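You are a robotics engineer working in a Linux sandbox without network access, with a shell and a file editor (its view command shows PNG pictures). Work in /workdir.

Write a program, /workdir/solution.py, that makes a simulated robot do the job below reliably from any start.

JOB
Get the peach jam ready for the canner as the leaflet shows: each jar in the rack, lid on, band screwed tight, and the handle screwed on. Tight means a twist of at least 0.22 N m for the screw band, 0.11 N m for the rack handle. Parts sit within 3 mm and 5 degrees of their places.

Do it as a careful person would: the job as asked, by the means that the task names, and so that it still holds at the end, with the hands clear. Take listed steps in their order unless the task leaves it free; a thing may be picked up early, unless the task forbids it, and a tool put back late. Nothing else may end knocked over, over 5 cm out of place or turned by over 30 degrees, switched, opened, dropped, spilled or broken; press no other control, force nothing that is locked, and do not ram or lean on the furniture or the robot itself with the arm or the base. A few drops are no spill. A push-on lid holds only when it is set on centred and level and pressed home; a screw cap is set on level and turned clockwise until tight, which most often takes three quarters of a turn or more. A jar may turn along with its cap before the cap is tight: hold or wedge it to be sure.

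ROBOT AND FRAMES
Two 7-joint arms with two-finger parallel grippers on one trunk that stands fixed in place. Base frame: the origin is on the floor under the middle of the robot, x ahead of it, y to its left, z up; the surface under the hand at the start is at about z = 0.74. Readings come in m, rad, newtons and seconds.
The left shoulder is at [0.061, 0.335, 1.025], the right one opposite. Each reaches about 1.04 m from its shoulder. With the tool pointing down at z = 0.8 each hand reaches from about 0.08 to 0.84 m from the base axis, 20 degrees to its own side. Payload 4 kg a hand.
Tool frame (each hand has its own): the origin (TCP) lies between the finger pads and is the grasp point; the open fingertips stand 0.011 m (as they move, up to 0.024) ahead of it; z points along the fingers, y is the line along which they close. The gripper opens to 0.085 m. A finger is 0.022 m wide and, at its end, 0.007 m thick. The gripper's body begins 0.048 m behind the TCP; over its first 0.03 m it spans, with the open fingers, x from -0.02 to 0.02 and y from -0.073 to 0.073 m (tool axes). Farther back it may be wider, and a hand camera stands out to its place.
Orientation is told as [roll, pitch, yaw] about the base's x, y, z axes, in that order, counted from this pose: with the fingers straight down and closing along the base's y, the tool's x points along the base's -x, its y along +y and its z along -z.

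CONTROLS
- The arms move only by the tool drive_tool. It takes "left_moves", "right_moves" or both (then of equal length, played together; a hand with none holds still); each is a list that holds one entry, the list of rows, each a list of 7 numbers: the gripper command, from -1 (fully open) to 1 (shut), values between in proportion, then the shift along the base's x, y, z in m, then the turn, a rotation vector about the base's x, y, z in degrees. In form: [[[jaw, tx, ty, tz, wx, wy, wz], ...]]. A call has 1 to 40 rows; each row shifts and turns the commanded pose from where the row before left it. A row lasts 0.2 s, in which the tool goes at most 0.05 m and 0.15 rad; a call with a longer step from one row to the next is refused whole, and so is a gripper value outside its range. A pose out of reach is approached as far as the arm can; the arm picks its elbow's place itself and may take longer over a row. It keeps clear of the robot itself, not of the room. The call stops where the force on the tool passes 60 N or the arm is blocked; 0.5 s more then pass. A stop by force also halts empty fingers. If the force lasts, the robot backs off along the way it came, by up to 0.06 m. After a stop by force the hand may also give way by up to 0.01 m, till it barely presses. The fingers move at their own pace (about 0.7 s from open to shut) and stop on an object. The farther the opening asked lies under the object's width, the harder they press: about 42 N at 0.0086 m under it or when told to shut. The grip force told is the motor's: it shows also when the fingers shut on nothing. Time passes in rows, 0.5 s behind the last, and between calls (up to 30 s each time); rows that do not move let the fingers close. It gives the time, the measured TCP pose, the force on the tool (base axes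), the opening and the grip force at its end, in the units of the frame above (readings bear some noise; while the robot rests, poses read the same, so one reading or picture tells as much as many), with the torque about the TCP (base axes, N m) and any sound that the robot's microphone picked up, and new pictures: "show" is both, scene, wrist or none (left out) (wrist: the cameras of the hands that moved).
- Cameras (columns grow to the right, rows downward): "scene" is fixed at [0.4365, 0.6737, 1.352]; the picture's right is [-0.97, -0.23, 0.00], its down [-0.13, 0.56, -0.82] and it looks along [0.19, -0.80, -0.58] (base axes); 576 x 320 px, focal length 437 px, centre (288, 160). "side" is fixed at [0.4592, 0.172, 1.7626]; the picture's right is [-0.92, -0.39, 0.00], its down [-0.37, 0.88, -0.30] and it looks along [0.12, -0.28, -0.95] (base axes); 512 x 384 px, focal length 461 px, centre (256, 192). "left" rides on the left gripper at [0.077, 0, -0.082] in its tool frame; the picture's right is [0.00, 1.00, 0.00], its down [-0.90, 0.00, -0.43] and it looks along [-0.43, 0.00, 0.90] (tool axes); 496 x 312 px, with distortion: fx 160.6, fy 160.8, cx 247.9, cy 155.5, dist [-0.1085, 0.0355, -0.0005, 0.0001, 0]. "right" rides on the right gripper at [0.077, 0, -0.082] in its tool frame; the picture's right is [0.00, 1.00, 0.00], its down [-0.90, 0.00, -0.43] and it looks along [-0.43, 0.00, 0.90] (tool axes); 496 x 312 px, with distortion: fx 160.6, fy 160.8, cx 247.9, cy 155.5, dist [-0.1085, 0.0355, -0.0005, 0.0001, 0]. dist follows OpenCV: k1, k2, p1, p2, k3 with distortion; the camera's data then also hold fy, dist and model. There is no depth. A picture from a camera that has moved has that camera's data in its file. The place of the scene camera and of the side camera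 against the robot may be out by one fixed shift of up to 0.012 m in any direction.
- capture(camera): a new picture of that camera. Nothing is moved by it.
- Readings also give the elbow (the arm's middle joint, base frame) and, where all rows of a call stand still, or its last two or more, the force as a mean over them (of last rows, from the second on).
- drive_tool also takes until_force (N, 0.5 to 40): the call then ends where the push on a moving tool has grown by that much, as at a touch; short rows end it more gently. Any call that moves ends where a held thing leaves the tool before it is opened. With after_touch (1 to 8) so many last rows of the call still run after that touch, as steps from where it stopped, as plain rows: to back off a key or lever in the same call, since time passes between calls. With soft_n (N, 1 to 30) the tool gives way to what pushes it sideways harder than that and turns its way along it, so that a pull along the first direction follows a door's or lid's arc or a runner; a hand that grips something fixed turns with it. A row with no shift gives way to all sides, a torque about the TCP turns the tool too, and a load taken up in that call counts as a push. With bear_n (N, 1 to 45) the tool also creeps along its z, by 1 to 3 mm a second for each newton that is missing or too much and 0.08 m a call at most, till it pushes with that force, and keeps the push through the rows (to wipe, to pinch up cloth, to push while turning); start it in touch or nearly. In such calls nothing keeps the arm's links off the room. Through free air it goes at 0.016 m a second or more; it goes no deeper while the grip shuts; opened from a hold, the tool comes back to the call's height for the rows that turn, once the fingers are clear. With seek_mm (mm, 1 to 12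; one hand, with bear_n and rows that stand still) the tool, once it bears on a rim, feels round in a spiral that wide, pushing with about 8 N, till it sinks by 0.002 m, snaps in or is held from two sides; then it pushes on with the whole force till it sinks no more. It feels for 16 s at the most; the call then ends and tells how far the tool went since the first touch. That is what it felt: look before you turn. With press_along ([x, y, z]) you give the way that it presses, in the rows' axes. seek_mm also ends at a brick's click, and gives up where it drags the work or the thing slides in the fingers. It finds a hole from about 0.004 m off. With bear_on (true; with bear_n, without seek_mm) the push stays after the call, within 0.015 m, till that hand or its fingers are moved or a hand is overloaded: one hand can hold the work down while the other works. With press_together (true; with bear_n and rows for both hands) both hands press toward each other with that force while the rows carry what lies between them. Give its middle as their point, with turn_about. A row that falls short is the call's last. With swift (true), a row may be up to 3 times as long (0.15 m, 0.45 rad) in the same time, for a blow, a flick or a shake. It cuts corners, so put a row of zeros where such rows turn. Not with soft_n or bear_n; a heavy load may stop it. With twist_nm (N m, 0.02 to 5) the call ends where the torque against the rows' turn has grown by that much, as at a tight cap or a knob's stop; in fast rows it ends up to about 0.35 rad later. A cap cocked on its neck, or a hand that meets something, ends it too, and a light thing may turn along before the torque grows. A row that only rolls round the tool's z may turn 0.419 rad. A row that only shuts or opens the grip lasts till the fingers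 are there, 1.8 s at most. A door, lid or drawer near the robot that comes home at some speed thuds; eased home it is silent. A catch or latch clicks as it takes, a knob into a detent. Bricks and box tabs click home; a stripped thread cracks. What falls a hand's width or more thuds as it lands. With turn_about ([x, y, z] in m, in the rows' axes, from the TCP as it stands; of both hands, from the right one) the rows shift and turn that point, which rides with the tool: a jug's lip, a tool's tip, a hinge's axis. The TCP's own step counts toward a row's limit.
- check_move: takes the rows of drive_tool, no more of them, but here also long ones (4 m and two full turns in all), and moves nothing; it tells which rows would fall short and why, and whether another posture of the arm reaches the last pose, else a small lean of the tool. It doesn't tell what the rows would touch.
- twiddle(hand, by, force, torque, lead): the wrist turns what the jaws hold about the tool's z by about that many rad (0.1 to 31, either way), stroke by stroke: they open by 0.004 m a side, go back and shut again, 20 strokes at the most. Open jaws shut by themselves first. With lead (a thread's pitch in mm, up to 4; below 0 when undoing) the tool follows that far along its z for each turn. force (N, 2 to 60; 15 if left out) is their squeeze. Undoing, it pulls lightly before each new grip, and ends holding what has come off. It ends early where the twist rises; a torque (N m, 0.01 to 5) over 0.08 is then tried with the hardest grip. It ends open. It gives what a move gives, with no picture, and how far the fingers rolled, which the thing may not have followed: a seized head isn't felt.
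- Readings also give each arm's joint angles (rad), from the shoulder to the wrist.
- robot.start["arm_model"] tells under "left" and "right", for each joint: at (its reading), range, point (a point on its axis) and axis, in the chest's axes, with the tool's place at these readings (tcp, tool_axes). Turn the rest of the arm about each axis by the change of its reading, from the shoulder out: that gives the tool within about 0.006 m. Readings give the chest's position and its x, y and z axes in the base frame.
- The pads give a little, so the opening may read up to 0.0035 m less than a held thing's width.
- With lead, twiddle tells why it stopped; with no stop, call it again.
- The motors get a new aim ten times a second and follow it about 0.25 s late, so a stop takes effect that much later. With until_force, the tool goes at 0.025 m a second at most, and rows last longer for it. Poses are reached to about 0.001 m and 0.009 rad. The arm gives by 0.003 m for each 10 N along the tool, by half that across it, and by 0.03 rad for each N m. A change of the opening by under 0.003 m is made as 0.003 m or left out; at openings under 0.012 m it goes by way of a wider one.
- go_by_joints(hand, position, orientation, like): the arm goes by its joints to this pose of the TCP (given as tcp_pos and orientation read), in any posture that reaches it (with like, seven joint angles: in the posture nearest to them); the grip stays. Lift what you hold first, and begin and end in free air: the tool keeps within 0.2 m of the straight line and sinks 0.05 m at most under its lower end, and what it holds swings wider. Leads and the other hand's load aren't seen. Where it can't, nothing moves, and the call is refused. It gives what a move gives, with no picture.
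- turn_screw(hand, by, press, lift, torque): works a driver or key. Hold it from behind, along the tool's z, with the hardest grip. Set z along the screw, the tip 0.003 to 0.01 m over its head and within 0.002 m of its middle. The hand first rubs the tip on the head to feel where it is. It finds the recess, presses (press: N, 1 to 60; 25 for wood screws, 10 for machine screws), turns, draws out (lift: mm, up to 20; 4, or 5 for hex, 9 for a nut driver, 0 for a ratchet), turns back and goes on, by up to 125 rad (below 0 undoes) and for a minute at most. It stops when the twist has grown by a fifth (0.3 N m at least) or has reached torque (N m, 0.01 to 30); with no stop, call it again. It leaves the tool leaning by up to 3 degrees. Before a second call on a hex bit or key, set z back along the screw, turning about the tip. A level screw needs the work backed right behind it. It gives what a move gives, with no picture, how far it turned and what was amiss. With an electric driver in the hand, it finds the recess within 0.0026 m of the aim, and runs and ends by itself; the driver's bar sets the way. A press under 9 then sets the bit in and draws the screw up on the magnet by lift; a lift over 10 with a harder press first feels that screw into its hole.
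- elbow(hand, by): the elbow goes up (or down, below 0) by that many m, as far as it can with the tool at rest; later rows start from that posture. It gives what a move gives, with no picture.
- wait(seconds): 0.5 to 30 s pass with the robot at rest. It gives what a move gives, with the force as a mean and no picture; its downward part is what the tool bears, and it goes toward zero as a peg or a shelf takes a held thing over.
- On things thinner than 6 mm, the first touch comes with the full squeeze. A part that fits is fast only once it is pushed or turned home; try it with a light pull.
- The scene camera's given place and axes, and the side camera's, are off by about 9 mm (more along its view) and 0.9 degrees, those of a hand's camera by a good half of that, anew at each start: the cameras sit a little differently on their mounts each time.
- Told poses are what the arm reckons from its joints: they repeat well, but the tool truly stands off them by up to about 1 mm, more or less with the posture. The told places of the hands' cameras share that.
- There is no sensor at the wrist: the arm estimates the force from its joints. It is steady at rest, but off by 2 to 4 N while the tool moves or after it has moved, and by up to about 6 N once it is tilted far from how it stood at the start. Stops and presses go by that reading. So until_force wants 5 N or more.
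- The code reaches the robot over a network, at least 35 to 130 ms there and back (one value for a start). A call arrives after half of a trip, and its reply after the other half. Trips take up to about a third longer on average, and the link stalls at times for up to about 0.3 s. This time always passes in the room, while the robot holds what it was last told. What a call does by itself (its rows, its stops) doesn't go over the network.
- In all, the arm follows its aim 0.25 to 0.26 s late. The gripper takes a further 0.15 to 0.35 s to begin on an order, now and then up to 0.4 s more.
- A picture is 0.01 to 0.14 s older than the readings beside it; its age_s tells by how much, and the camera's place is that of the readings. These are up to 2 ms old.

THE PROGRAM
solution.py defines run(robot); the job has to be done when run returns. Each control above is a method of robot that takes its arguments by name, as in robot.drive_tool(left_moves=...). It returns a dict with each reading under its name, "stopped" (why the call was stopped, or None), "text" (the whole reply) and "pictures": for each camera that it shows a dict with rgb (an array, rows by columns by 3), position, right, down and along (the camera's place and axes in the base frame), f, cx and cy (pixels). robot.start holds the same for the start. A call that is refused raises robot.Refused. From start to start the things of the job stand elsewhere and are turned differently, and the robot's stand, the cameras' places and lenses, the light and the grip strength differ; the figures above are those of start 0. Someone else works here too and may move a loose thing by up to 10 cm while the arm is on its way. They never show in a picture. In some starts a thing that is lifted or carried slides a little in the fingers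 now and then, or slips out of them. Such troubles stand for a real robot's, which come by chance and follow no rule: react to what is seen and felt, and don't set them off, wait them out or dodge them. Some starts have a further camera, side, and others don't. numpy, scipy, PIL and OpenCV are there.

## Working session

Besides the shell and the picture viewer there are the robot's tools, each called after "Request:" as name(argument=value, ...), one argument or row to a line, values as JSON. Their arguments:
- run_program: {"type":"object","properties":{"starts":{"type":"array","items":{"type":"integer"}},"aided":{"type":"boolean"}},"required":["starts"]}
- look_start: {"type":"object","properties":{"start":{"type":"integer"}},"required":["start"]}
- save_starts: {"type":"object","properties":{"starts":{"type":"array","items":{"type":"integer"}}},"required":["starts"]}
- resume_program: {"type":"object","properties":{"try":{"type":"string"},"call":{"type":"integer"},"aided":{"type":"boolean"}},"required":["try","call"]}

Start 0 reads:
time_s: 0.0
left_tcp_pos: [0.4516, 0.0854, 1.0286]
left_orientation: [0.0, 0.0, -0.002]
left_wrist_force: [0.2, 0.2, 0.1]
left_torque: [-0.02, 0.02, 0.0]
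left_width: 0.0851
left_finger_force: 0.0
left_joint angles: [0.244, 0.426, -0.475, 1.424, 0.194, 1.339, 2.416]
left_elbow: [0.2271, 0.2941, 1.409]
right_tcp_pos: [0.4462, -0.3101, 1.041]
right_orientation: [0.0, 0.0, 0.0]
right_wrist_force: [0.0, 0.0, 0.0]
right_torque: [0.02, -0.01, 0.02]
right_width: 0.0851
right_finger_force: 0.1
right_joint angles: [-0.845, 0.665, -1.566, 1.62, 0.665, 1.529, 2.391]
right_elbow: [0.22, -0.5279, 1.3599]
chest position: [0.0, 0.0001, 1.0248]
chest axes: [[1.0, 0.0, 0.0], [0.0, 1.0, 0.0], [0.0, 0.0, 1.0]]
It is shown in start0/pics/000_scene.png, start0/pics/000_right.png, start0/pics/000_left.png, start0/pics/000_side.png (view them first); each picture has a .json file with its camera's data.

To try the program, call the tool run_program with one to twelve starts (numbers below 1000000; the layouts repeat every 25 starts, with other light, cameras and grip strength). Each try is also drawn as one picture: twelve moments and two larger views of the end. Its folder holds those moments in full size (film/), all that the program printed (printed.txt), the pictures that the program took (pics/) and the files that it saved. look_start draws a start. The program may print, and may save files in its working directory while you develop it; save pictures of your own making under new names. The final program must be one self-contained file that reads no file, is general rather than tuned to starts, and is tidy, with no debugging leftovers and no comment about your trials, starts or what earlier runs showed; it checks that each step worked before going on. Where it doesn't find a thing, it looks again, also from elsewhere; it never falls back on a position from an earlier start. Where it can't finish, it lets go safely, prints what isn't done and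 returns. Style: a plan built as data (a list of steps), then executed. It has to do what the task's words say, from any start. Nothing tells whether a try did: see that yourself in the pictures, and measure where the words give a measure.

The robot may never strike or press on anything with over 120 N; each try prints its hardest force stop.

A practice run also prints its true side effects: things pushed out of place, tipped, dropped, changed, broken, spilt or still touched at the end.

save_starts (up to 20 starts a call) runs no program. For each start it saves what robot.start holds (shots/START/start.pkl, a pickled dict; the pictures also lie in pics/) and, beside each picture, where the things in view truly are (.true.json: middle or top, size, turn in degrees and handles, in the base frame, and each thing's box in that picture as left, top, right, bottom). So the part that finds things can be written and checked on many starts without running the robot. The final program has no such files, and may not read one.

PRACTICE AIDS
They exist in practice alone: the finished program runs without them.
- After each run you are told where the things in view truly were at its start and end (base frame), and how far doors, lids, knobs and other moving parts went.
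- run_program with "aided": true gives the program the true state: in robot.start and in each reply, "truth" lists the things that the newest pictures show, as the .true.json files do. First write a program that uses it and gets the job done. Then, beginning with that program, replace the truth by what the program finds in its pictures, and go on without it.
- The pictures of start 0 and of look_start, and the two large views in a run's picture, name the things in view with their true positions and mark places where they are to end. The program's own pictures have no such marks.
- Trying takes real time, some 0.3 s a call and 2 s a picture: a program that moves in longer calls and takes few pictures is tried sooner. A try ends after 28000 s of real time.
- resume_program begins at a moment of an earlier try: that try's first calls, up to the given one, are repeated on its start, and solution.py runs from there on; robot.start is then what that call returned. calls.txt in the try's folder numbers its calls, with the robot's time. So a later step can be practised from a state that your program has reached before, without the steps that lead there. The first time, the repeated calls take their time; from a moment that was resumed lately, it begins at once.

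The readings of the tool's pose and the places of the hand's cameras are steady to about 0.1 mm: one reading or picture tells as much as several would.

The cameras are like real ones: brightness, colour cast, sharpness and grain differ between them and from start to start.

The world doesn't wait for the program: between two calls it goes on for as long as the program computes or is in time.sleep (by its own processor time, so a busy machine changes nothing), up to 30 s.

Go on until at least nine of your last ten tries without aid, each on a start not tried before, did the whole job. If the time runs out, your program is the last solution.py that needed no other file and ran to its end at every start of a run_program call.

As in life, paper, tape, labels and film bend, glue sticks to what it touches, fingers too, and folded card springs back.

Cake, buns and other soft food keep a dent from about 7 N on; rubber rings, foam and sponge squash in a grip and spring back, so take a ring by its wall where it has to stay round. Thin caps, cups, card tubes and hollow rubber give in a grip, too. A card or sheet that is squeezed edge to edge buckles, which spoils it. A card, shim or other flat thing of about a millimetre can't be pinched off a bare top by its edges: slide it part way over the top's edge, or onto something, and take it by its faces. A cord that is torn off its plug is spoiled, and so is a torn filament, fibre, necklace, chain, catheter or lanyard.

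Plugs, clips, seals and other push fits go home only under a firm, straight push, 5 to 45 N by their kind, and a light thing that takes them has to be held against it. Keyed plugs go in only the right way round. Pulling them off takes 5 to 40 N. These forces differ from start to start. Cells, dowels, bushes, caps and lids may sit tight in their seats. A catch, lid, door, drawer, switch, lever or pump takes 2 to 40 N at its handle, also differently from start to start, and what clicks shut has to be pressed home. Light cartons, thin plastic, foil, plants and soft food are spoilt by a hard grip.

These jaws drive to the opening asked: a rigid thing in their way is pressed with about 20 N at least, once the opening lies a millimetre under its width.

```bash
cd /workdir; ls -laR . | head -50; for f in start0/pics/*.json; do echo $f; cat $f; echo; done; nproc; free -g; python3 -c "import sys, numpy, scipy, cv2, PIL; print(sys.version, numpy.__version__, scipy.__version__, cv2.__version__, PIL.__version__)"
```

```text
.:
total 16
drwxr-xr-x  4 agent agent 4096 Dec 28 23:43 .
drwxr-xr-x 22 root  root  4096 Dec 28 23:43 ..
drwxr-xr-x  2 agent agent 4096 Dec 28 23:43 pics
drwxr-xr-x  3 agent agent 4096 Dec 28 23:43 start0

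./pics:
total 8
drwxr-xr-x 2 agent agent 4096 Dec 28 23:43 .
drwxr-xr-x 4 agent agent 4096 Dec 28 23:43 ..

./start0:
total 12
drwxr-xr-x 3 agent agent 4096 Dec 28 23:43 .
drwxr-xr-x 4 agent agent 4096 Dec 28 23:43 ..
drwxr-xr-x 2 agent agent 4096 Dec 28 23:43 pics

./start0/pics:
total 1172
drwxr-xr-x 2 agent agent   4096 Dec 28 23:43 .
drwxr-xr-x 3 agent agent   4096 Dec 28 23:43 ..
-rw-r--r-- 1 agent agent    275 Jan  1  1970 000_left.json
-rw-r--r-- 1 agent agent 246846 Jan  1  1970 000_left.png
-rw-r--r-- 1 agent agent    275 Jan  1  1970 000_right.json
-rw-r--r-- 1 agent agent 251050 Jan  1  1970 000_right.png
-rw-r--r-- 1 agent agent    195 Jan  1  1970 000_scene.json
-rw-r--r-- 1 agent agent 336271 Jan  1  1970 000_scene.png
-rw-r--r-- 1 agent agent    198 Jan  1  1970 000_side.json
-rw-r--r-- 1 agent agent 329691 Jan  1  1970 000_side.png
start0/pics/000_left.json
{"position": [0.3743, 0.0849, 1.1101], "right": [0.0013, 1.0, -0.0003], "down": [0.9029, -0.001, 0.4299], "along": [0.4299, -0.0007, -0.9029], "f": 160.6, "cx": 247.9, "cy": 155.5, "fy": 160.8, "dist": [-0.1085, 0.0355, -0.0005, 0.0001, 0], "model": "radial", "age_s": 0.052}
start0/pics/000_right.json
{"position": [0.3692, -0.3101, 1.1226], "right": [-0.001, 1.0, -0.0002], "down": [0.9029, 0.0009, 0.4299], "along": [0.4299, 0.0002, -0.9029], "f": 160.6, "cx": 247.9, "cy": 155.5, "fy": 160.8, "dist": [-0.1085, 0.0355, -0.0005, 0.0001, 0], "model": "radial", "age_s": 0.036}
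start0/pics/000_scene.json
{"position": [0.4365, 0.6737, 1.352], "right": [-0.973, -0.2307, 0.0], "down": [-0.1328, 0.56, -0.8178], "along": [0.1887, -0.7957, -0.5755], "f": 437.3, "cx": 288.0, "cy": 160.0, "age_s": 0.032}
start0/pics/000_side.json
{"position": [0.4592, 0.172, 1.7626], "right": [-0.9228, -0.3853, 0.0], "down": [-0.3675, 0.8801, -0.3004], "along": [0.1158, -0.2772, -0.9538], "f": 461.0, "cx": 256.0, "cy": 192.0, "age_s": 0.036}
2
               total        used        free      shared  buff/cache   available
Mem:               3           0           3           0           0           3
Swap:              0           0           0
3.13.15 (main, Aug  5 2026, 12:25:43) [GCC 15.3.0] 2.3.5 1.16.1 4.12.0 12.3.0
```

View /workdir/start0/pics/000_scene.png

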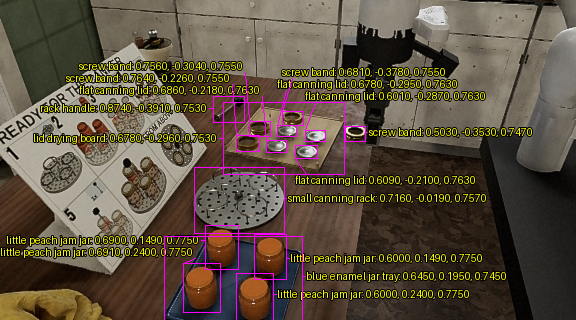

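View /workdir/start0/pics/000_side.png

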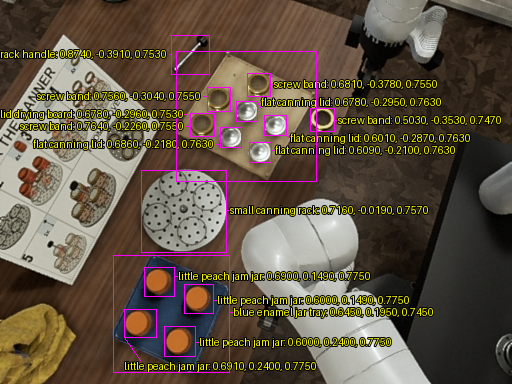

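View /workdir/start0/pics/000_left.png

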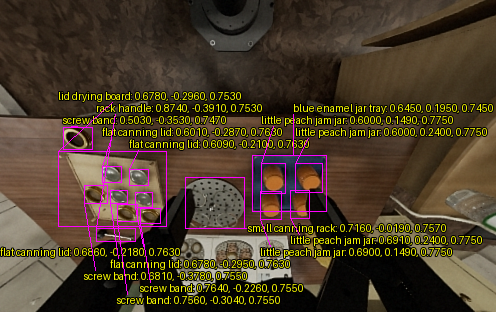

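View /workdir/start0/pics/000_right.png

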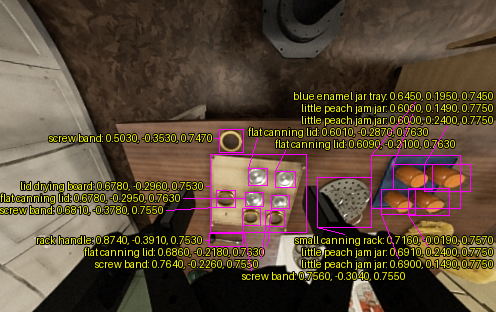

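Request:
save_starts(
  starts=[0,1,2,3,4,5,6,7,8,9,10,11],
)

```text
shots/0: start.pkl, pics/000_scene.true.json, pics/000_right.true.json, pics/000_left.true.json, pics/000_side.true.json
shots/1: start.pkl, pics/000_scene.true.json, pics/000_right.true.json, pics/000_left.true.json, pics/000_side.true.json
shots/2: start.pkl, pics/000_scene.true.json, pics/000_right.true.json, pics/000_left.true.json, pics/000_side.true.json
shots/3: start.pkl, pics/000_scene.true.json, pics/000_right.true.json, pics/000_left.true.json, pics/000_side.true.json
shots/4: start.pkl, pics/000_scene.true.json, pics/000_right.true.json, pics/000_left.true.json, pics/000_side.true.json
shots/5: start.pkl, pics/000_scene.true.json, pics/000_right.true.json, pics/000_left.true.json, pics/000_side.true.json
shots/6: start.pkl, pics/000_scene.true.json, pics/000_right.true.json, pics/000_left.true.json, pics/000_side.true.json
shots/7: start.pkl, pics/000_scene.true.json, pics/000_right.true.json, pics/000_left.true.json, pics/000_side.true.json
shots/8: start.pkl, pics/000_scene.true.json, pics/000_right.true.json, pics/000_left.true.json, pics/000_side.true.json
shots/9: start.pkl, pics/000_scene.true.json, pics/000_right.true.json, pics/000_left.true.json, pics/000_side.true.json
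shots/10: start.pkl, pics/000_scene.true.json, pics/000_right.true.json, pics/000_left.true.json, pics/000_side.true.json
shots/11: start.pkl, pics/000_scene.true.json, pics/000_right.true.json, pics/000_left.true.json, pics/000_side.true.json
```

```bash
cd /workdir; ls -R shots/0; cat shots/0/pics/000_side.true.json | head -150; python3 -c "
import pickle
s=pickle.load(open('shots/0/start.pkl','rb'))
for k,v in s.items():
    if k=='pictures':
        for c,p in v.items(): print(c,{a:(b if a!='rgb' else b.shape) for a,b in p.items()})
    else: print(k,':',v)
"
```

```text
shots/0:
pics
start.pkl

shots/0/pics:
000_left.json
000_left.png
000_left.true.json
000_right.json
000_right.png
000_right.true.json
000_scene.json
000_scene.png
000_scene.true.json
000_side.json
000_side.png
000_side.true.json
{"time_s": 0.0, "things": [{"name": "small canning rack", "centre": [0.716, -0.019, 0.757], "size": [0.192, 0.192, 0.033], "yaw": -89.0, "tilt": 0, "foot_top_z": [0.74, 0.773], "box": [141, 170, 226, 252]}, {"name": "little peach jam jar", "centre": [0.691, 0.24, 0.775], "size": [0.056, 0.056, 0.062], "yaw": -90.0, "tilt": 0, "foot_top_z": [0.744, 0.806], "box": [124, 309, 156, 337]}, {"name": "flat canning lid", "centre": [0.609, -0.21, 0.763], "size": [0.051, 0.051, 0.004], "yaw": -96.0, "tilt": 0, "foot_top_z": [0.761, 0.765], "box": [249, 142, 271, 162]}, {"name": "little peach jam jar", "centre": [0.69, 0.149, 0.775], "size": [0.056, 0.056, 0.062], "yaw": -90.0, "tilt": 0, "foot_top_z": [0.744, 0.806], "box": [144, 267, 174, 296]}, {"name": "flat canning lid", "centre": [0.601, -0.287, 0.763], "size": [0.051, 0.051, 0.004], "yaw": -96.0, "tilt": 0, "foot_top_z": [0.761, 0.765], "box": [264, 115, 286, 135]}, {"name": "little peach jam jar", "centre": [0.6, 0.24, 0.775],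 "size": [0.056, 0.056, 0.062], "yaw": -90.0, "tilt": 0, "foot_top_z": [0.744, 0.806], "box": [164, 326, 195, 356]}, {"name": "flat canning lid", "centre": [0.686, -0.218, 0.763], "size": [0.051, 0.051, 0.004], "yaw": -96.0, "tilt": 0, "foot_top_z": [0.761, 0.765], "box": [220, 127, 241, 147]}, {"name": "little peach jam jar", "centre": [0.6, 0.149, 0.775], "size": [0.056, 0.056, 0.062], "yaw": -90.0, "tilt": 0, "foot_top_z": [0.744, 0.806], "box": [184, 284, 213, 313]}, {"name": "flat canning lid", "centre": [0.678, -0.295, 0.763], "size": [0.051, 0.051, 0.004], "yaw": -96.0, "tilt": 0, "foot_top_z": [0.761, 0.765], "box": [236, 101, 257, 121]}, {"name": "screw band", "centre": [0.503, -0.353, 0.747], "size": [0.057, 0.057, 0.014], "yaw": -112.0, "tilt": 0, "foot_top_z": [0.74, 0.754], "box": [310, 108, 334, 131]}, {"name": "screw band", "centre": [0.681, -0.378, 0.755], "size": [0.057, 0.057, 0.014], "yaw": -138.0, "tilt": 0, "foot_top_z": [0.748, 0.762], "box": [247, 73, 270, 96]}, {"name": "screw band", "centre": [0.764, -0.226, 0.755], "size": [0.057, 0.057, 0.014], "yaw": -96.0, "tilt": 0, "foot_top_z": [0.748, 0.762], "box": [190, 113, 214, 136]}, {"name": "screw band", "centre": [0.756, -0.304, 0.755], "size": [0.057, 0.057, 0.014], "yaw": -96.0, "tilt": 0, "foot_top_z": [0.748, 0.762], "box": [207, 87, 230, 111]}, {"name": "rack handle", "centre": [0.874, -0.391, 0.753], "size": [0.032, 0.032, 0.114], "yaw": 172.0, "tilt": 87, "foot_top_z": [0.729, 0.778], "box": [171, 35, 209, 74]}, {"name": "blue enamel jar tray", "centre": [0.645, 0.195, 0.745], "size": [0.19, 0.19, 0.01], "yaw": -90.0, "tilt": 0, "foot_top_z": [0.74, 0.75], "box": [113, 255, 229, 372]}, {"name": "lid drying board", "centre": [0.678, -0.296, 0.753], "size": [0.25, 0.25, 0.026], "yaw": -96.0,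 "tilt": 0, "foot_top_z": [0.74, 0.766], "box": [176, 51, 316, 181]}]}stopped : None
text : time_s: 0.0
left_tcp_pos: [0.4516, 0.0854, 1.0286]
left_orientation: [0.0, 0.0, -0.002]
left_wrist_force: [0.2, 0.2, 0.1]
left_torque: [-0.02, 0.02, 0.0]
left_width: 0.0851
left_finger_force: 0.0
left_joint angles: [0.244, 0.426, -0.475, 1.424, 0.194, 1.339, 2.416]
left_elbow: [0.2271, 0.2941, 1.409]
right_tcp_pos: [0.4462, -0.3101, 1.041]
right_orientation: [0.0, 0.0, 0.0]
right_wrist_force: [0.0, 0.0, 0.0]
right_torque: [0.02, -0.01, 0.02]
right_width: 0.0851
right_finger_force: 0.1
right_joint angles: [-0.845, 0.665, -1.566, 1.62, 0.665, 1.529, 2.391]
right_elbow: [0.22, -0.5279, 1.3599]
chest position: [0.0, 0.0001, 1.0248]
chest axes: [[1.0, 0.0, 0.0], [0.0, 1.0, 0.0], [0.0, 0.0, 1.0]]
time_s : 0.0
left_tcp_pos : [0.4516, 0.0854, 1.0286]
left_orientation : [0.0, 0.0, -0.002]
left_wrist_force : [0.2, 0.2, 0.1]
left_torque : [-0.02, 0.02, 0.0]
left_width : 0.0851
left_finger_force : 0.0
left_joint angles : [0.244, 0.426, -0.475, 1.424, 0.194, 1.339, 2.416]
left_elbow : [0.2271, 0.2941, 1.409]
right_tcp_pos : [0.4462, -0.3101, 1.041]
right_orientation : [0.0, 0.0, 0.0]
right_wrist_force : [0.0, 0.0, 0.0]
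right_torque : [0.02, -0.01, 0.02]
right_width : 0.0851
right_finger_force : 0.1
right_joint angles : [-0.845, 0.665, -1.566, 1.62, 0.665, 1.529, 2.391]
right_elbow : [0.22, -0.5279, 1.3599]
chest position : [0.0, 0.0001, 1.0248]
chest axes : [[1.0, 0.0, 0.0], [0.0, 1.0, 0.0], [0.0, 0.0, 1.0]]
scene {'position': array([0.4365, 0.6737, 1.352 ]), 'right': array([-0.973 , -0.2307,  0.    ]), 'down': array([-0.1328,  0.56  , -0.8178]), 'along': array([ 0.1887, -0.7957, -0.5755]), 'f': 437.3, 'cx': 288.0, 'cy': 160.0, 'age_s': 0.032, 'rgb': (320, 576, 3)}
right {'position': array([ 0.3692, -0.3101,  1.1226]), 'right': array([-1.e-03,  1.e+00, -2.e-04]), 'down': array([9.029e-01, 9.000e-04, 4.299e-01]), 'along': array([ 4.299e-01,  2.000e-04, -9.029e-01]), 'f': 160.6, 'cx': 247.9, 'cy': 155.5, 'fy': 160.8, 'dist': array([-1.085e-01,  3.550e-02, -5.000e-04,  1.000e-04,  0.000e+00]), 'model': 'radial', 'age_s': 0.036, 'rgb': (312, 496, 3)}
left {'position': array([0.3743, 0.0849, 1.1101]), 'right': array([ 1.3e-03,  1.0e+00, -3.0e-04]), 'down': array([ 0.9029, -0.001 ,  0.4299]), 'along': array([ 4.299e-01, -7.000e-04, -9.029e-01]), 'f': 160.6, 'cx': 247.9, 'cy': 155.5, 'fy': 160.8, 'dist': array([-1.085e-01,  3.550e-02, -5.000e-04,  1.000e-04,  0.000e+00]), 'model': 'radial', 'age_s': 0.052, 'rgb': (312, 496, 3)}
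side {'position': array([0.4592, 0.172 , 1.7626]), 'right': array([-0.9228, -0.3853,  0.    ]), 'down': array([-0.3675,  0.8801, -0.3004]), 'along': array([ 0.1158, -0.2772, -0.9538]), 'f': 461.0, 'cx': 256.0, 'cy': 192.0, 'age_s': 0.036, 'rgb': (384, 512, 3)}
arm_model : {'left': {'at': [0.2447, 0.42534, -0.4749, 1.42401, 0.19443, 1.33849, 2.41519], 'range': [[-3.05433, 3.05433], [-2.19911, 2.19911], [-3.05433, 3.05433], [0.03491, 2.53073], [-3.05433, 3.05433], [-2.04204, 2.04204], [-3.05433, 3.05433]], 'point': [[0.06, 0.33, -0.1284], [0.0613, 0.3352, 0.0], [0.1471, 0.3204, 0.1916], [0.2274, 0.2945, 0.3845], [0.3748, 0.1546, 0.3378], [0.4517, 0.0859, 0.3134], [0.4515, 0.0856, 0.146]], 'axis': [[0.0, 0.0, -1.0], [0.2423, 0.9702, 0.0], [0.4004, -0.1, 0.9109], [0.6196, 0.7619, -0.1887], [0.7264, -0.6477, -0.2298], [0.6654, 0.7465, -0.0007], [-0.0002, -0.0008, -1.0]], 'slides': [False, False, False, False, False, False, False], 'tcp': [0.4515, 0.0855, 0.0039], 'tool_axes': [[-1.0, 0.0017, 0.0002], [0.0017, 1.0, -0.0008], [-0.0002, -0.0008, -1.0]]}, 'right': {'at': [-0.84526, 0.66497, -1.56486, 1.61967, 0.66584, 1.52961, 2.39145], 'range': [[-3.05433, 3.05433], [-2.19911, 2.19911], [-3.05433, 3.05433], [0.03491, 2.53073], [-3.05433, 3.05433], [-2.04204, 2.04204], [-3.05433, 3.05433]], 'point': [[0.06, -0.33, -0.1284], [0.056, -0.3336, 0.0], [0.1373, -0.4349, 0.1656], [0.2202, -0.5282, 0.3351], [0.3691, -0.3824, 0.3302], [0.4463, -0.31, 0.3258], [0.4461, -0.31, 0.1583]], 'axis': [[0.0, 0.0, 1.0], [0.7482, 0.6635, 0.0], [-0.4094, 0.4616, -0.787], [-0.5178, 0.5927, 0.617], [-0.7304, -0.6818, 0.042], [-0.6824, 0.731, -0.0003], [0.0004, 0.0008, 1.0]], 'slides': [False, False, False, False, False, False, False], 'tcp': [0.4461, -0.3101, 0.0163], 'tool_axes': [[-1.0, -0.0009, 0.0004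], [-0.0009, 1.0, -0.0008], [-0.0004, -0.0008, -1.0]]}}
```

```bash
cd /workdir; mkdir -p v; cat > mont.py <<'E'
import sys
from PIL import Image
def mont(files,out,cols=2,scale=1.0):
    ims=[Image.open(f).convert('RGB') for f in files]
    w=max(i.width for i in ims);h=max(i.height for i in ims)
    w=int(w*scale);h=int(h*scale)
    rows=(len(ims)+cols-1)//cols
    M=Image.new('RGB',(w*cols,h*rows))
    for k,i in enumerate(ims):
        M.paste(i.resize((int(i.width*scale),int(i.height*scale)),Image.LANCZOS),((k%cols)*w,(k//cols)*h))
    M.save(out)
if __name__=='__main__':
    mont(sys.argv[4:],sys.argv[1],int(sys.argv[2]),float(sys.argv[3]))
E
python3 mont.py v/a.png 3 1.0 shots/{0,1,2,3,4,5,6,7,8,9,10,11}/pics/000_side.png; python3 mont.py v/b.png 1 3 shots/0/pics/000_scene.png
python3 - <<'E'
import json
for s in range(12):
    T={}
    for c in ['side','scene','left','right']:
        for t in json.load(open(f'/workdir/shots/{s}/pics/000_{c}.true.json'))['things']:
            T[(t['name'],tuple(t['centre']))]=t
    print('start',s,len(T))
    for k in sorted(T): 
        t=T[k]
        if s<3 or 'rack' in t['name'] or 'board' in t['name'] or 'tray' in t['name'] or not any(w in t['name'] for w in ('jar','lid','band')): print('  ',t['name'],t['centre'],t['size'],t['yaw'],t['tilt'],t['foot_top_z'])
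E
```

```text
start 0 16
   blue enamel jar tray [0.645, 0.195, 0.745] [0.19, 0.19, 0.01] -90.0 0 [0.74, 0.75]
   flat canning lid [0.601, -0.287, 0.763] [0.051, 0.051, 0.004] -96.0 0 [0.761, 0.765]
   flat canning lid [0.609, -0.21, 0.763] [0.051, 0.051, 0.004] -96.0 0 [0.761, 0.765]
   flat canning lid [0.678, -0.295, 0.763] [0.051, 0.051, 0.004] -96.0 0 [0.761, 0.765]
   flat canning lid [0.686, -0.218, 0.763] [0.051, 0.051, 0.004] -96.0 0 [0.761, 0.765]
   lid drying board [0.678, -0.296, 0.753] [0.25, 0.25, 0.026] -96.0 0 [0.74, 0.766]
   little peach jam jar [0.6, 0.149, 0.775] [0.056, 0.056, 0.062] -90.0 0 [0.744, 0.806]
   little peach jam jar [0.6, 0.24, 0.775] [0.056, 0.056, 0.062] -90.0 0 [0.744, 0.806]
   little peach jam jar [0.69, 0.149, 0.775] [0.056, 0.056, 0.062] -90.0 0 [0.744, 0.806]
   little peach jam jar [0.691, 0.24, 0.775] [0.056, 0.056, 0.062] -90.0 0 [0.744, 0.806]
   rack handle [0.874, -0.391, 0.753] [0.032, 0.032, 0.114] 172.0 87 [0.729, 0.778]
   screw band [0.503, -0.353, 0.747] [0.057, 0.057, 0.014] -112.0 0 [0.74, 0.754]
   screw band [0.681, -0.378, 0.755] [0.057, 0.057, 0.014] -138.0 0 [0.748, 0.762]
   screw band [0.756, -0.304, 0.755] [0.057, 0.057, 0.014] -96.0 0 [0.748, 0.762]
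   screw band [0.764, -0.226, 0.755] [0.057, 0.057, 0.014] -96.0 0 [0.748, 0.762]
   small canning rack [0.716, -0.019, 0.757] [0.192, 0.192, 0.033] -89.0 0 [0.74, 0.773]
start 1 16
   blue enamel jar tray [0.594, 0.248, 0.745] [0.19, 0.19, 0.01] -93.0 0 [0.74, 0.75]
   flat canning lid [0.537, -0.25, 0.763] [0.051, 0.051, 0.004] -90.0 0 [0.761, 0.765]
   flat canning lid [0.537, -0.172, 0.763] [0.051, 0.051, 0.004] -90.0 0 [0.761, 0.765]
   flat canning lid [0.615, -0.25, 0.763] [0.051, 0.051, 0.004] -90.0 0 [0.761, 0.765]
   flat canning lid [0.615, -0.172, 0.763] [0.051, 0.051, 0.004] -90.0 0 [0.761, 0.765]
   lid drying board [0.615, -0.25, 0.753] [0.25, 0.25, 0.026] -90.0 0 [0.74, 0.766]
   little peach jam jar [0.546, 0.205, 0.775] [0.056, 0.056, 0.062] -93.0 0 [0.744, 0.806]
   little peach jam jar [0.552, 0.296, 0.775] [0.056, 0.056, 0.062] -93.0 0 [0.744, 0.806]
   little peach jam jar [0.637, 0.2, 0.775] [0.056, 0.056, 0.062] -93.0 0 [0.744, 0.806]
   little peach jam jar [0.642, 0.29, 0.775] [0.056, 0.056, 0.062] -93.0 0 [0.744, 0.806]
   rack handle [0.693, -0.328, 0.805] [0.032, 0.032, 0.114] -90.0 0 [0.748, 0.862]
   screw band [0.529, -0.432, 0.747] [0.057, 0.057, 0.014] -13.0 0 [0.74, 0.754]
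   screw band [0.615, -0.328, 0.755] [0.057, 0.057, 0.014] -90.0 0 [0.748, 0.762]
   screw band [0.693, -0.25, 0.755] [0.057, 0.057, 0.014] -90.0 0 [0.748, 0.762]
   screw band [0.693, -0.172, 0.755] [0.057, 0.057, 0.014] -90.0 0 [0.748, 0.762]
   small canning rack [0.648, 0.008, 0.757] [0.192, 0.192, 0.033] -176.0 0 [0.74, 0.773]
start 2 16
   blue enamel jar tray [0.644, 0.301, 0.745] [0.19, 0.19, 0.01] -91.0 0 [0.74, 0.75]
   flat canning lid [0.587, -0.2, 0.763] [0.051, 0.051, 0.004] -90.0 0 [0.761, 0.765]
   flat canning lid [0.587, -0.122, 0.763] [0.051, 0.051, 0.004] -90.0 0 [0.761, 0.765]
   flat canning lid [0.665, -0.2, 0.763] [0.051, 0.051, 0.004] -90.0 0 [0.761, 0.765]
   flat canning lid [0.665, -0.122, 0.763] [0.051, 0.051, 0.004] -90.0 0 [0.761, 0.765]
   lid drying board [0.665, -0.2, 0.753] [0.25, 0.25, 0.026] -90.0 0 [0.74, 0.766]
   little peach jam jar [0.598, 0.256, 0.775] [0.056, 0.056, 0.062] -91.0 0 [0.744, 0.806]
   little peach jam jar [0.6, 0.347, 0.775] [0.056, 0.056, 0.062] -91.0 0 [0.744, 0.806]
   little peach jam jar [0.688, 0.254, 0.775] [0.056, 0.056, 0.062] -91.0 0 [0.744, 0.806]
   little peach jam jar [0.69, 0.345, 0.775] [0.056, 0.056, 0.062] -91.0 0 [0.744, 0.806]
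   rack handle [0.811, -0.276, 0.758] [0.032, 0.032, 0.114] -103.0 82 [0.729, 0.786]
   screw band [0.511, -0.31, 0.747] [0.057, 0.057, 0.014] -128.0 0 [0.74, 0.754]
   screw band [0.665, -0.278, 0.755] [0.057, 0.057, 0.014] -90.0 0 [0.748, 0.762]
   screw band [0.743, -0.2, 0.755] [0.057, 0.057, 0.014] -90.0 0 [0.748, 0.762]
   screw band [0.743, -0.122, 0.755] [0.057, 0.057, 0.014] -90.0 0 [0.748, 0.762]
   small canning rack [0.723, 0.071, 0.757] [0.192, 0.192, 0.033] -91.0 0 [0.74, 0.773]
start 3 16
   blue enamel jar tray [0.555, 0.35, 0.745] [0.19, 0.19, 0.01] -90.0 0 [0.74, 0.75]
   lid drying board [0.565, -0.15, 0.753] [0.25, 0.25, 0.026] -90.0 0 [0.74, 0.766]
   rack handle [0.723, -0.236, 0.753] [0.032, 0.032, 0.114] -30.0 87 [0.729, 0.778]
   small canning rack [0.593, 0.116, 0.757] [0.192, 0.192, 0.033] -97.0 0 [0.74, 0.773]
start 4 16
   blue enamel jar tray [0.605, 0.25, 0.745] [0.19, 0.19, 0.01] -90.0 0 [0.74, 0.75]
   lid drying board [0.615, -0.25, 0.753] [0.25, 0.25, 0.026] -90.0 0 [0.74, 0.766]
   rack handle [0.758, -0.278, 0.758] [0.032, 0.032, 0.114] 19.0 83 [0.735, 0.781]
   small canning rack [0.668, 0.027, 0.757] [0.192, 0.192, 0.033] -83.0 0 [0.74, 0.773]
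start 5 16
   blue enamel jar tray [0.547, 0.202, 0.745] [0.19, 0.19, 0.01] -88.0 0 [0.74, 0.75]
   lid drying board [0.565, -0.3, 0.753] [0.25, 0.25, 0.026] -90.0 0 [0.74, 0.766]
   rack handle [0.71, -0.364, 0.757] [0.032, 0.032, 0.114] 18.0 92 [0.74, 0.775]
   small canning rack [0.599, -0.017, 0.757] [0.192, 0.192, 0.033] -91.0 0 [0.74, 0.773]
start 6 16
   blue enamel jar tray [0.648, 0.249, 0.745] [0.19, 0.19, 0.01] -93.0 0 [0.74, 0.75]
   lid drying board [0.665, -0.25, 0.753] [0.25, 0.25, 0.026] -90.0 0 [0.74, 0.766]
   rack handle [0.888, -0.328, 0.753] [0.032, 0.032, 0.114] 144.0 87 [0.729, 0.778]
   small canning rack [0.719, 0.029, 0.757] [0.192, 0.192, 0.033] -87.0 0 [0.74, 0.773]
start 7 16
   blue enamel jar tray [0.555, 0.25, 0.745] [0.19, 0.19, 0.01] -90.0 0 [0.74, 0.75]
   lid drying board [0.565, -0.25, 0.753] [0.25, 0.25, 0.026] -90.0 0 [0.74, 0.766]
   rack handle [0.711, -0.272, 0.758] [0.032, 0.032, 0.114] 46.0 83 [0.735, 0.781]
   small canning rack [0.623, 0.023, 0.757] [0.192, 0.192, 0.033] -95.0 0 [0.74, 0.773]
start 8 16
   blue enamel jar tray [0.605, 0.35, 0.745] [0.19, 0.19, 0.01] -90.0 0 [0.74, 0.75]
   lid drying board [0.615, -0.15, 0.753] [0.25, 0.25, 0.026] -90.0 0 [0.74, 0.766]
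   rack handle [0.616, -0.246, 0.758] [0.032, 0.032, 0.114] -112.0 83 [0.736, 0.781]
   small canning rack [0.672, 0.112, 0.757] [0.192, 0.192, 0.033] -93.0 0 [0.74, 0.773]
start 9 16
   blue enamel jar tray [0.645, 0.348, 0.745] [0.19, 0.19, 0.01] -81.0 0 [0.74, 0.75]
   lid drying board [0.677, -0.147, 0.753] [0.25, 0.25, 0.026] -92.0 0 [0.74, 0.766]
   rack handle [0.758, -0.268, 0.758] [0.032, 0.032, 0.114] -102.0 82 [0.729, 0.787]
   small canning rack [0.698, 0.113, 0.757] [0.192, 0.192, 0.033] -90.0 0 [0.74, 0.773]
start 10 16
   blue enamel jar tray [0.655, 0.4, 0.745] [0.19, 0.19, 0.01] -90.0 0 [0.74, 0.75]
   lid drying board [0.675, -0.103, 0.753] [0.25, 0.25, 0.026] -92.0 0 [0.74, 0.766]
   rack handle [0.814, -0.187, 0.757] [0.032, 0.032, 0.114] -136.0 92 [0.737, 0.777]
   small canning rack [0.704, 0.167, 0.757] [0.192, 0.192, 0.033] -87.0 0 [0.74, 0.773]
start 11 16
   blue enamel jar tray [0.642, 0.4, 0.745] [0.19, 0.19, 0.01] -85.0 0 [0.74, 0.75]
   lid drying board [0.665, -0.1, 0.753] [0.25, 0.25, 0.026] -90.0 0 [0.74, 0.766]
   rack handle [0.742, -0.199, 0.757] [0.032, 0.032, 0.114] -126.0 92 [0.74, 0.775]
   small canning rack [0.716, 0.145, 0.757] [0.192, 0.192, 0.033] -94.0 0 [0.74, 0.773]
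```

View /workdir/v/a.png

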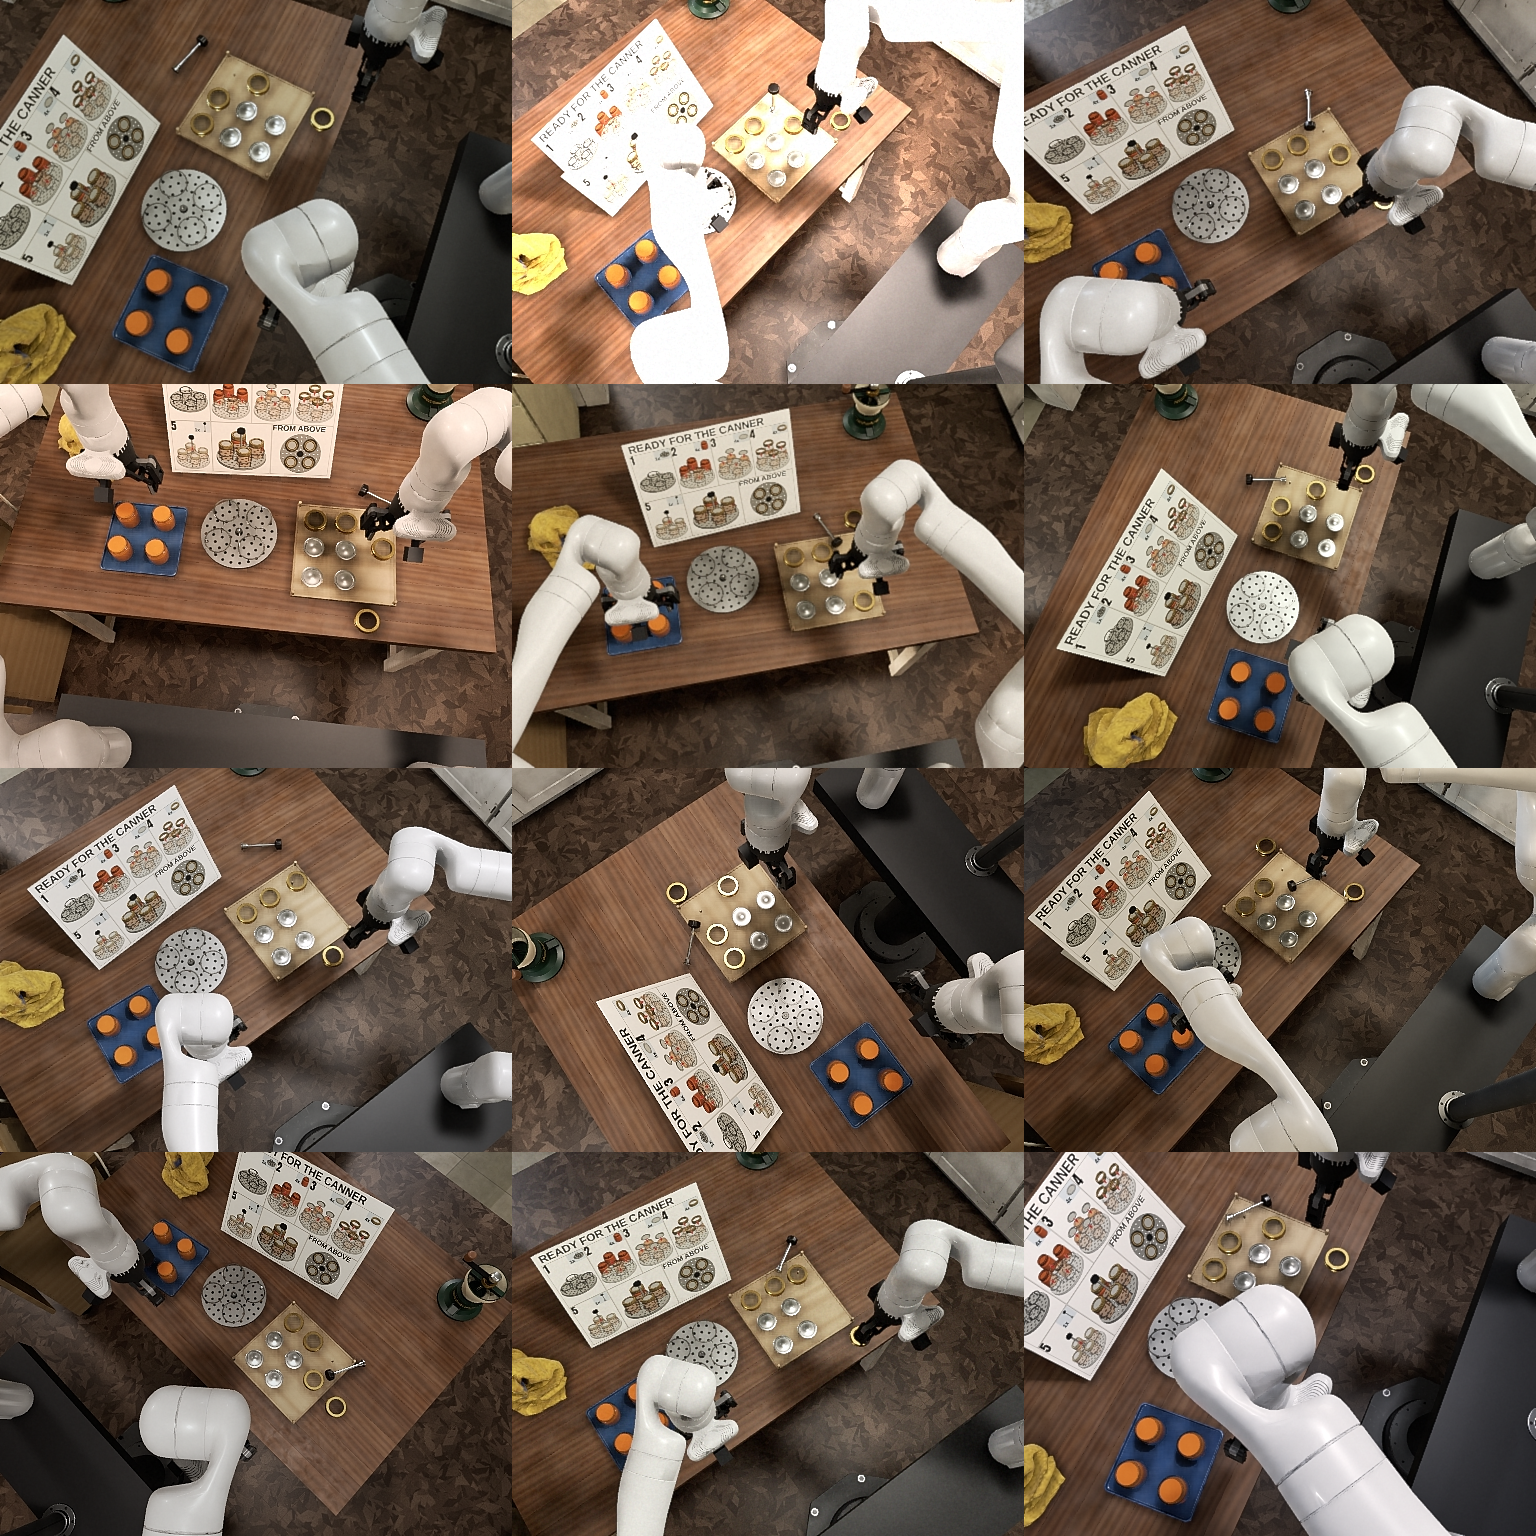

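View /workdir/v/b.png

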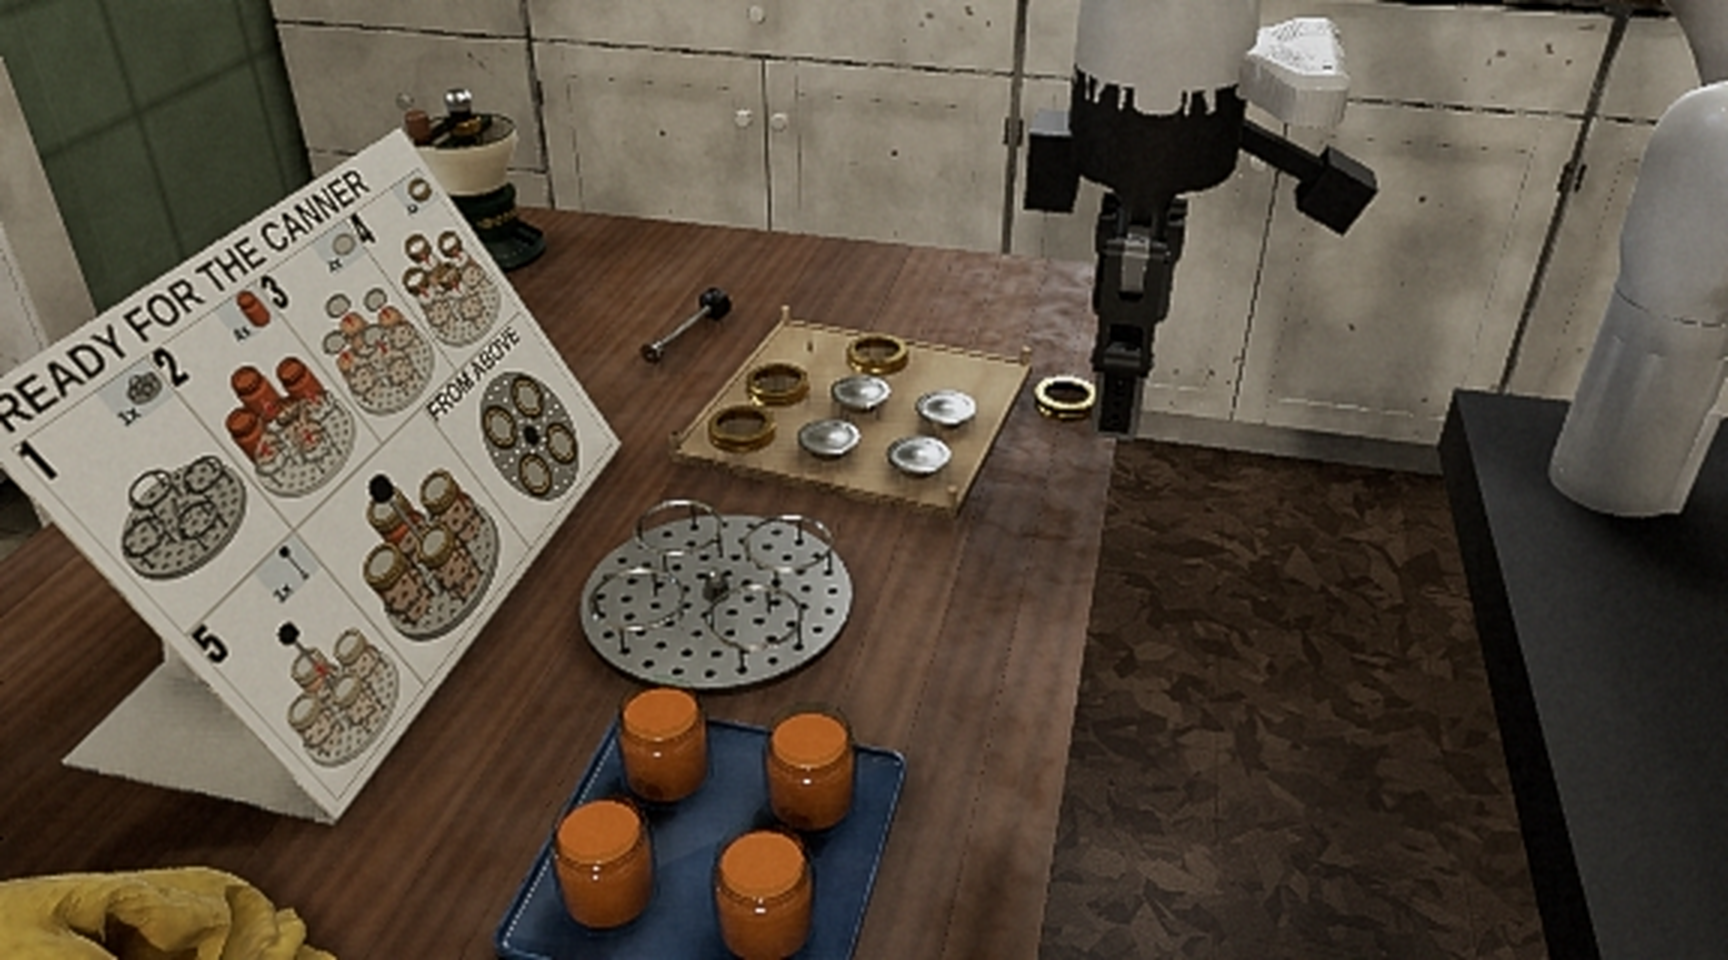

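Request:
save_starts(
  starts=[12,13,14,15,16,17,18,19,20,21,22,23,24,25,26,50,51],
)

```text
shots/12: start.pkl, pics/000_scene.true.json, pics/000_right.true.json, pics/000_left.true.json, pics/000_side.true.json
shots/13: start.pkl, pics/000_scene.true.json, pics/000_right.true.json, pics/000_left.true.json, pics/000_side.true.json
shots/14: start.pkl, pics/000_scene.true.json, pics/000_right.true.json, pics/000_left.true.json, pics/000_side.true.json
shots/15: start.pkl, pics/000_scene.true.json, pics/000_right.true.json, pics/000_left.true.json, pics/000_side.true.json
shots/16: start.pkl, pics/000_scene.true.json, pics/000_right.true.json, pics/000_left.true.json, pics/000_side.true.json
shots/17: start.pkl, pics/000_scene.true.json, pics/000_right.true.json, pics/000_left.true.json, pics/000_side.true.json
shots/18: start.pkl, pics/000_scene.true.json, pics/000_right.true.json, pics/000_left.true.json, pics/000_side.true.json
shots/19: start.pkl, pics/000_scene.true.json, pics/000_right.true.json, pics/000_left.true.json, pics/000_side.true.json
shots/20: start.pkl, pics/000_scene.true.json, pics/000_right.true.json, pics/000_left.true.json, pics/000_side.true.json
shots/21: start.pkl, pics/000_scene.true.json, pics/000_right.true.json, pics/000_left.true.json, pics/000_side.true.json
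shots/22: start.pkl, pics/000_scene.true.json, pics/000_right.true.json, pics/000_left.true.json, pics/000_side.true.json
shots/23: start.pkl, pics/000_scene.true.json, pics/000_right.true.json, pics/000_left.true.json, pics/000_side.true.json
shots/24: start.pkl, pics/000_scene.true.json, pics/000_right.true.json, pics/000_left.true.json, pics/000_side.true.json
shots/25: start.pkl, pics/000_scene.true.json, pics/000_right.true.json, pics/000_left.true.json, pics/000_side.true.json
shots/26: start.pkl, pics/000_scene.true.json, pics/000_right.true.json, pics/000_left.true.json, pics/000_side.true.json
shots/50: start.pkl, pics/000_scene.true.json, pics/000_right.true.json, pics/000_left.true.json, pics/000_side.true.json
shots/51: start.pkl, pics/000_scene.true.json, pics/000_right.true.json, pics/000_left.true.json, pics/000_side.true.json
```

Request:
look_start(
  start=1,
)

```text
time_s: 0.0
left_tcp_pos: [0.5363, 0.0848, 1.0088]
left_orientation: [0.0, 0.002, 0.0]
left_wrist_force: [0.1, 0.0, -0.2]
left_torque: [0.01, 0.01, 0.01]
left_width: 0.0851
left_finger_force: 0.1
left_joint angles: [0.23, 0.618, -0.464, 1.18, 0.265, 1.401, 2.478]
left_elbow: [0.296, 0.281, 1.3691]
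right_tcp_pos: [0.4768, -0.2607, 1.0506]
right_orientation: [0.0, 0.0, 0.0]
right_wrist_force: [-0.1, 0.0, 0.1]
right_torque: [-0.01, -0.01, 0.0]
right_width: 0.0851
right_finger_force: 0.0
right_joint angles: [-0.616, 0.607, -1.351, 1.487, 0.592, 1.515, 2.414]
right_elbow: [0.2459, -0.4741, 1.3738]
chest position: [-0.0002, -0.0, 1.0249]
chest axes: [[1.0, 0.0, 0.0], [0.0, 1.0, 0.0], [0.0, 0.0, 1.0]]
pictures: runs/003_start1/pics/000_scene.png, runs/003_start1/pics/000_right.png, runs/003_start1/pics/000_left.png, runs/003_start1/pics/000_side.png
```

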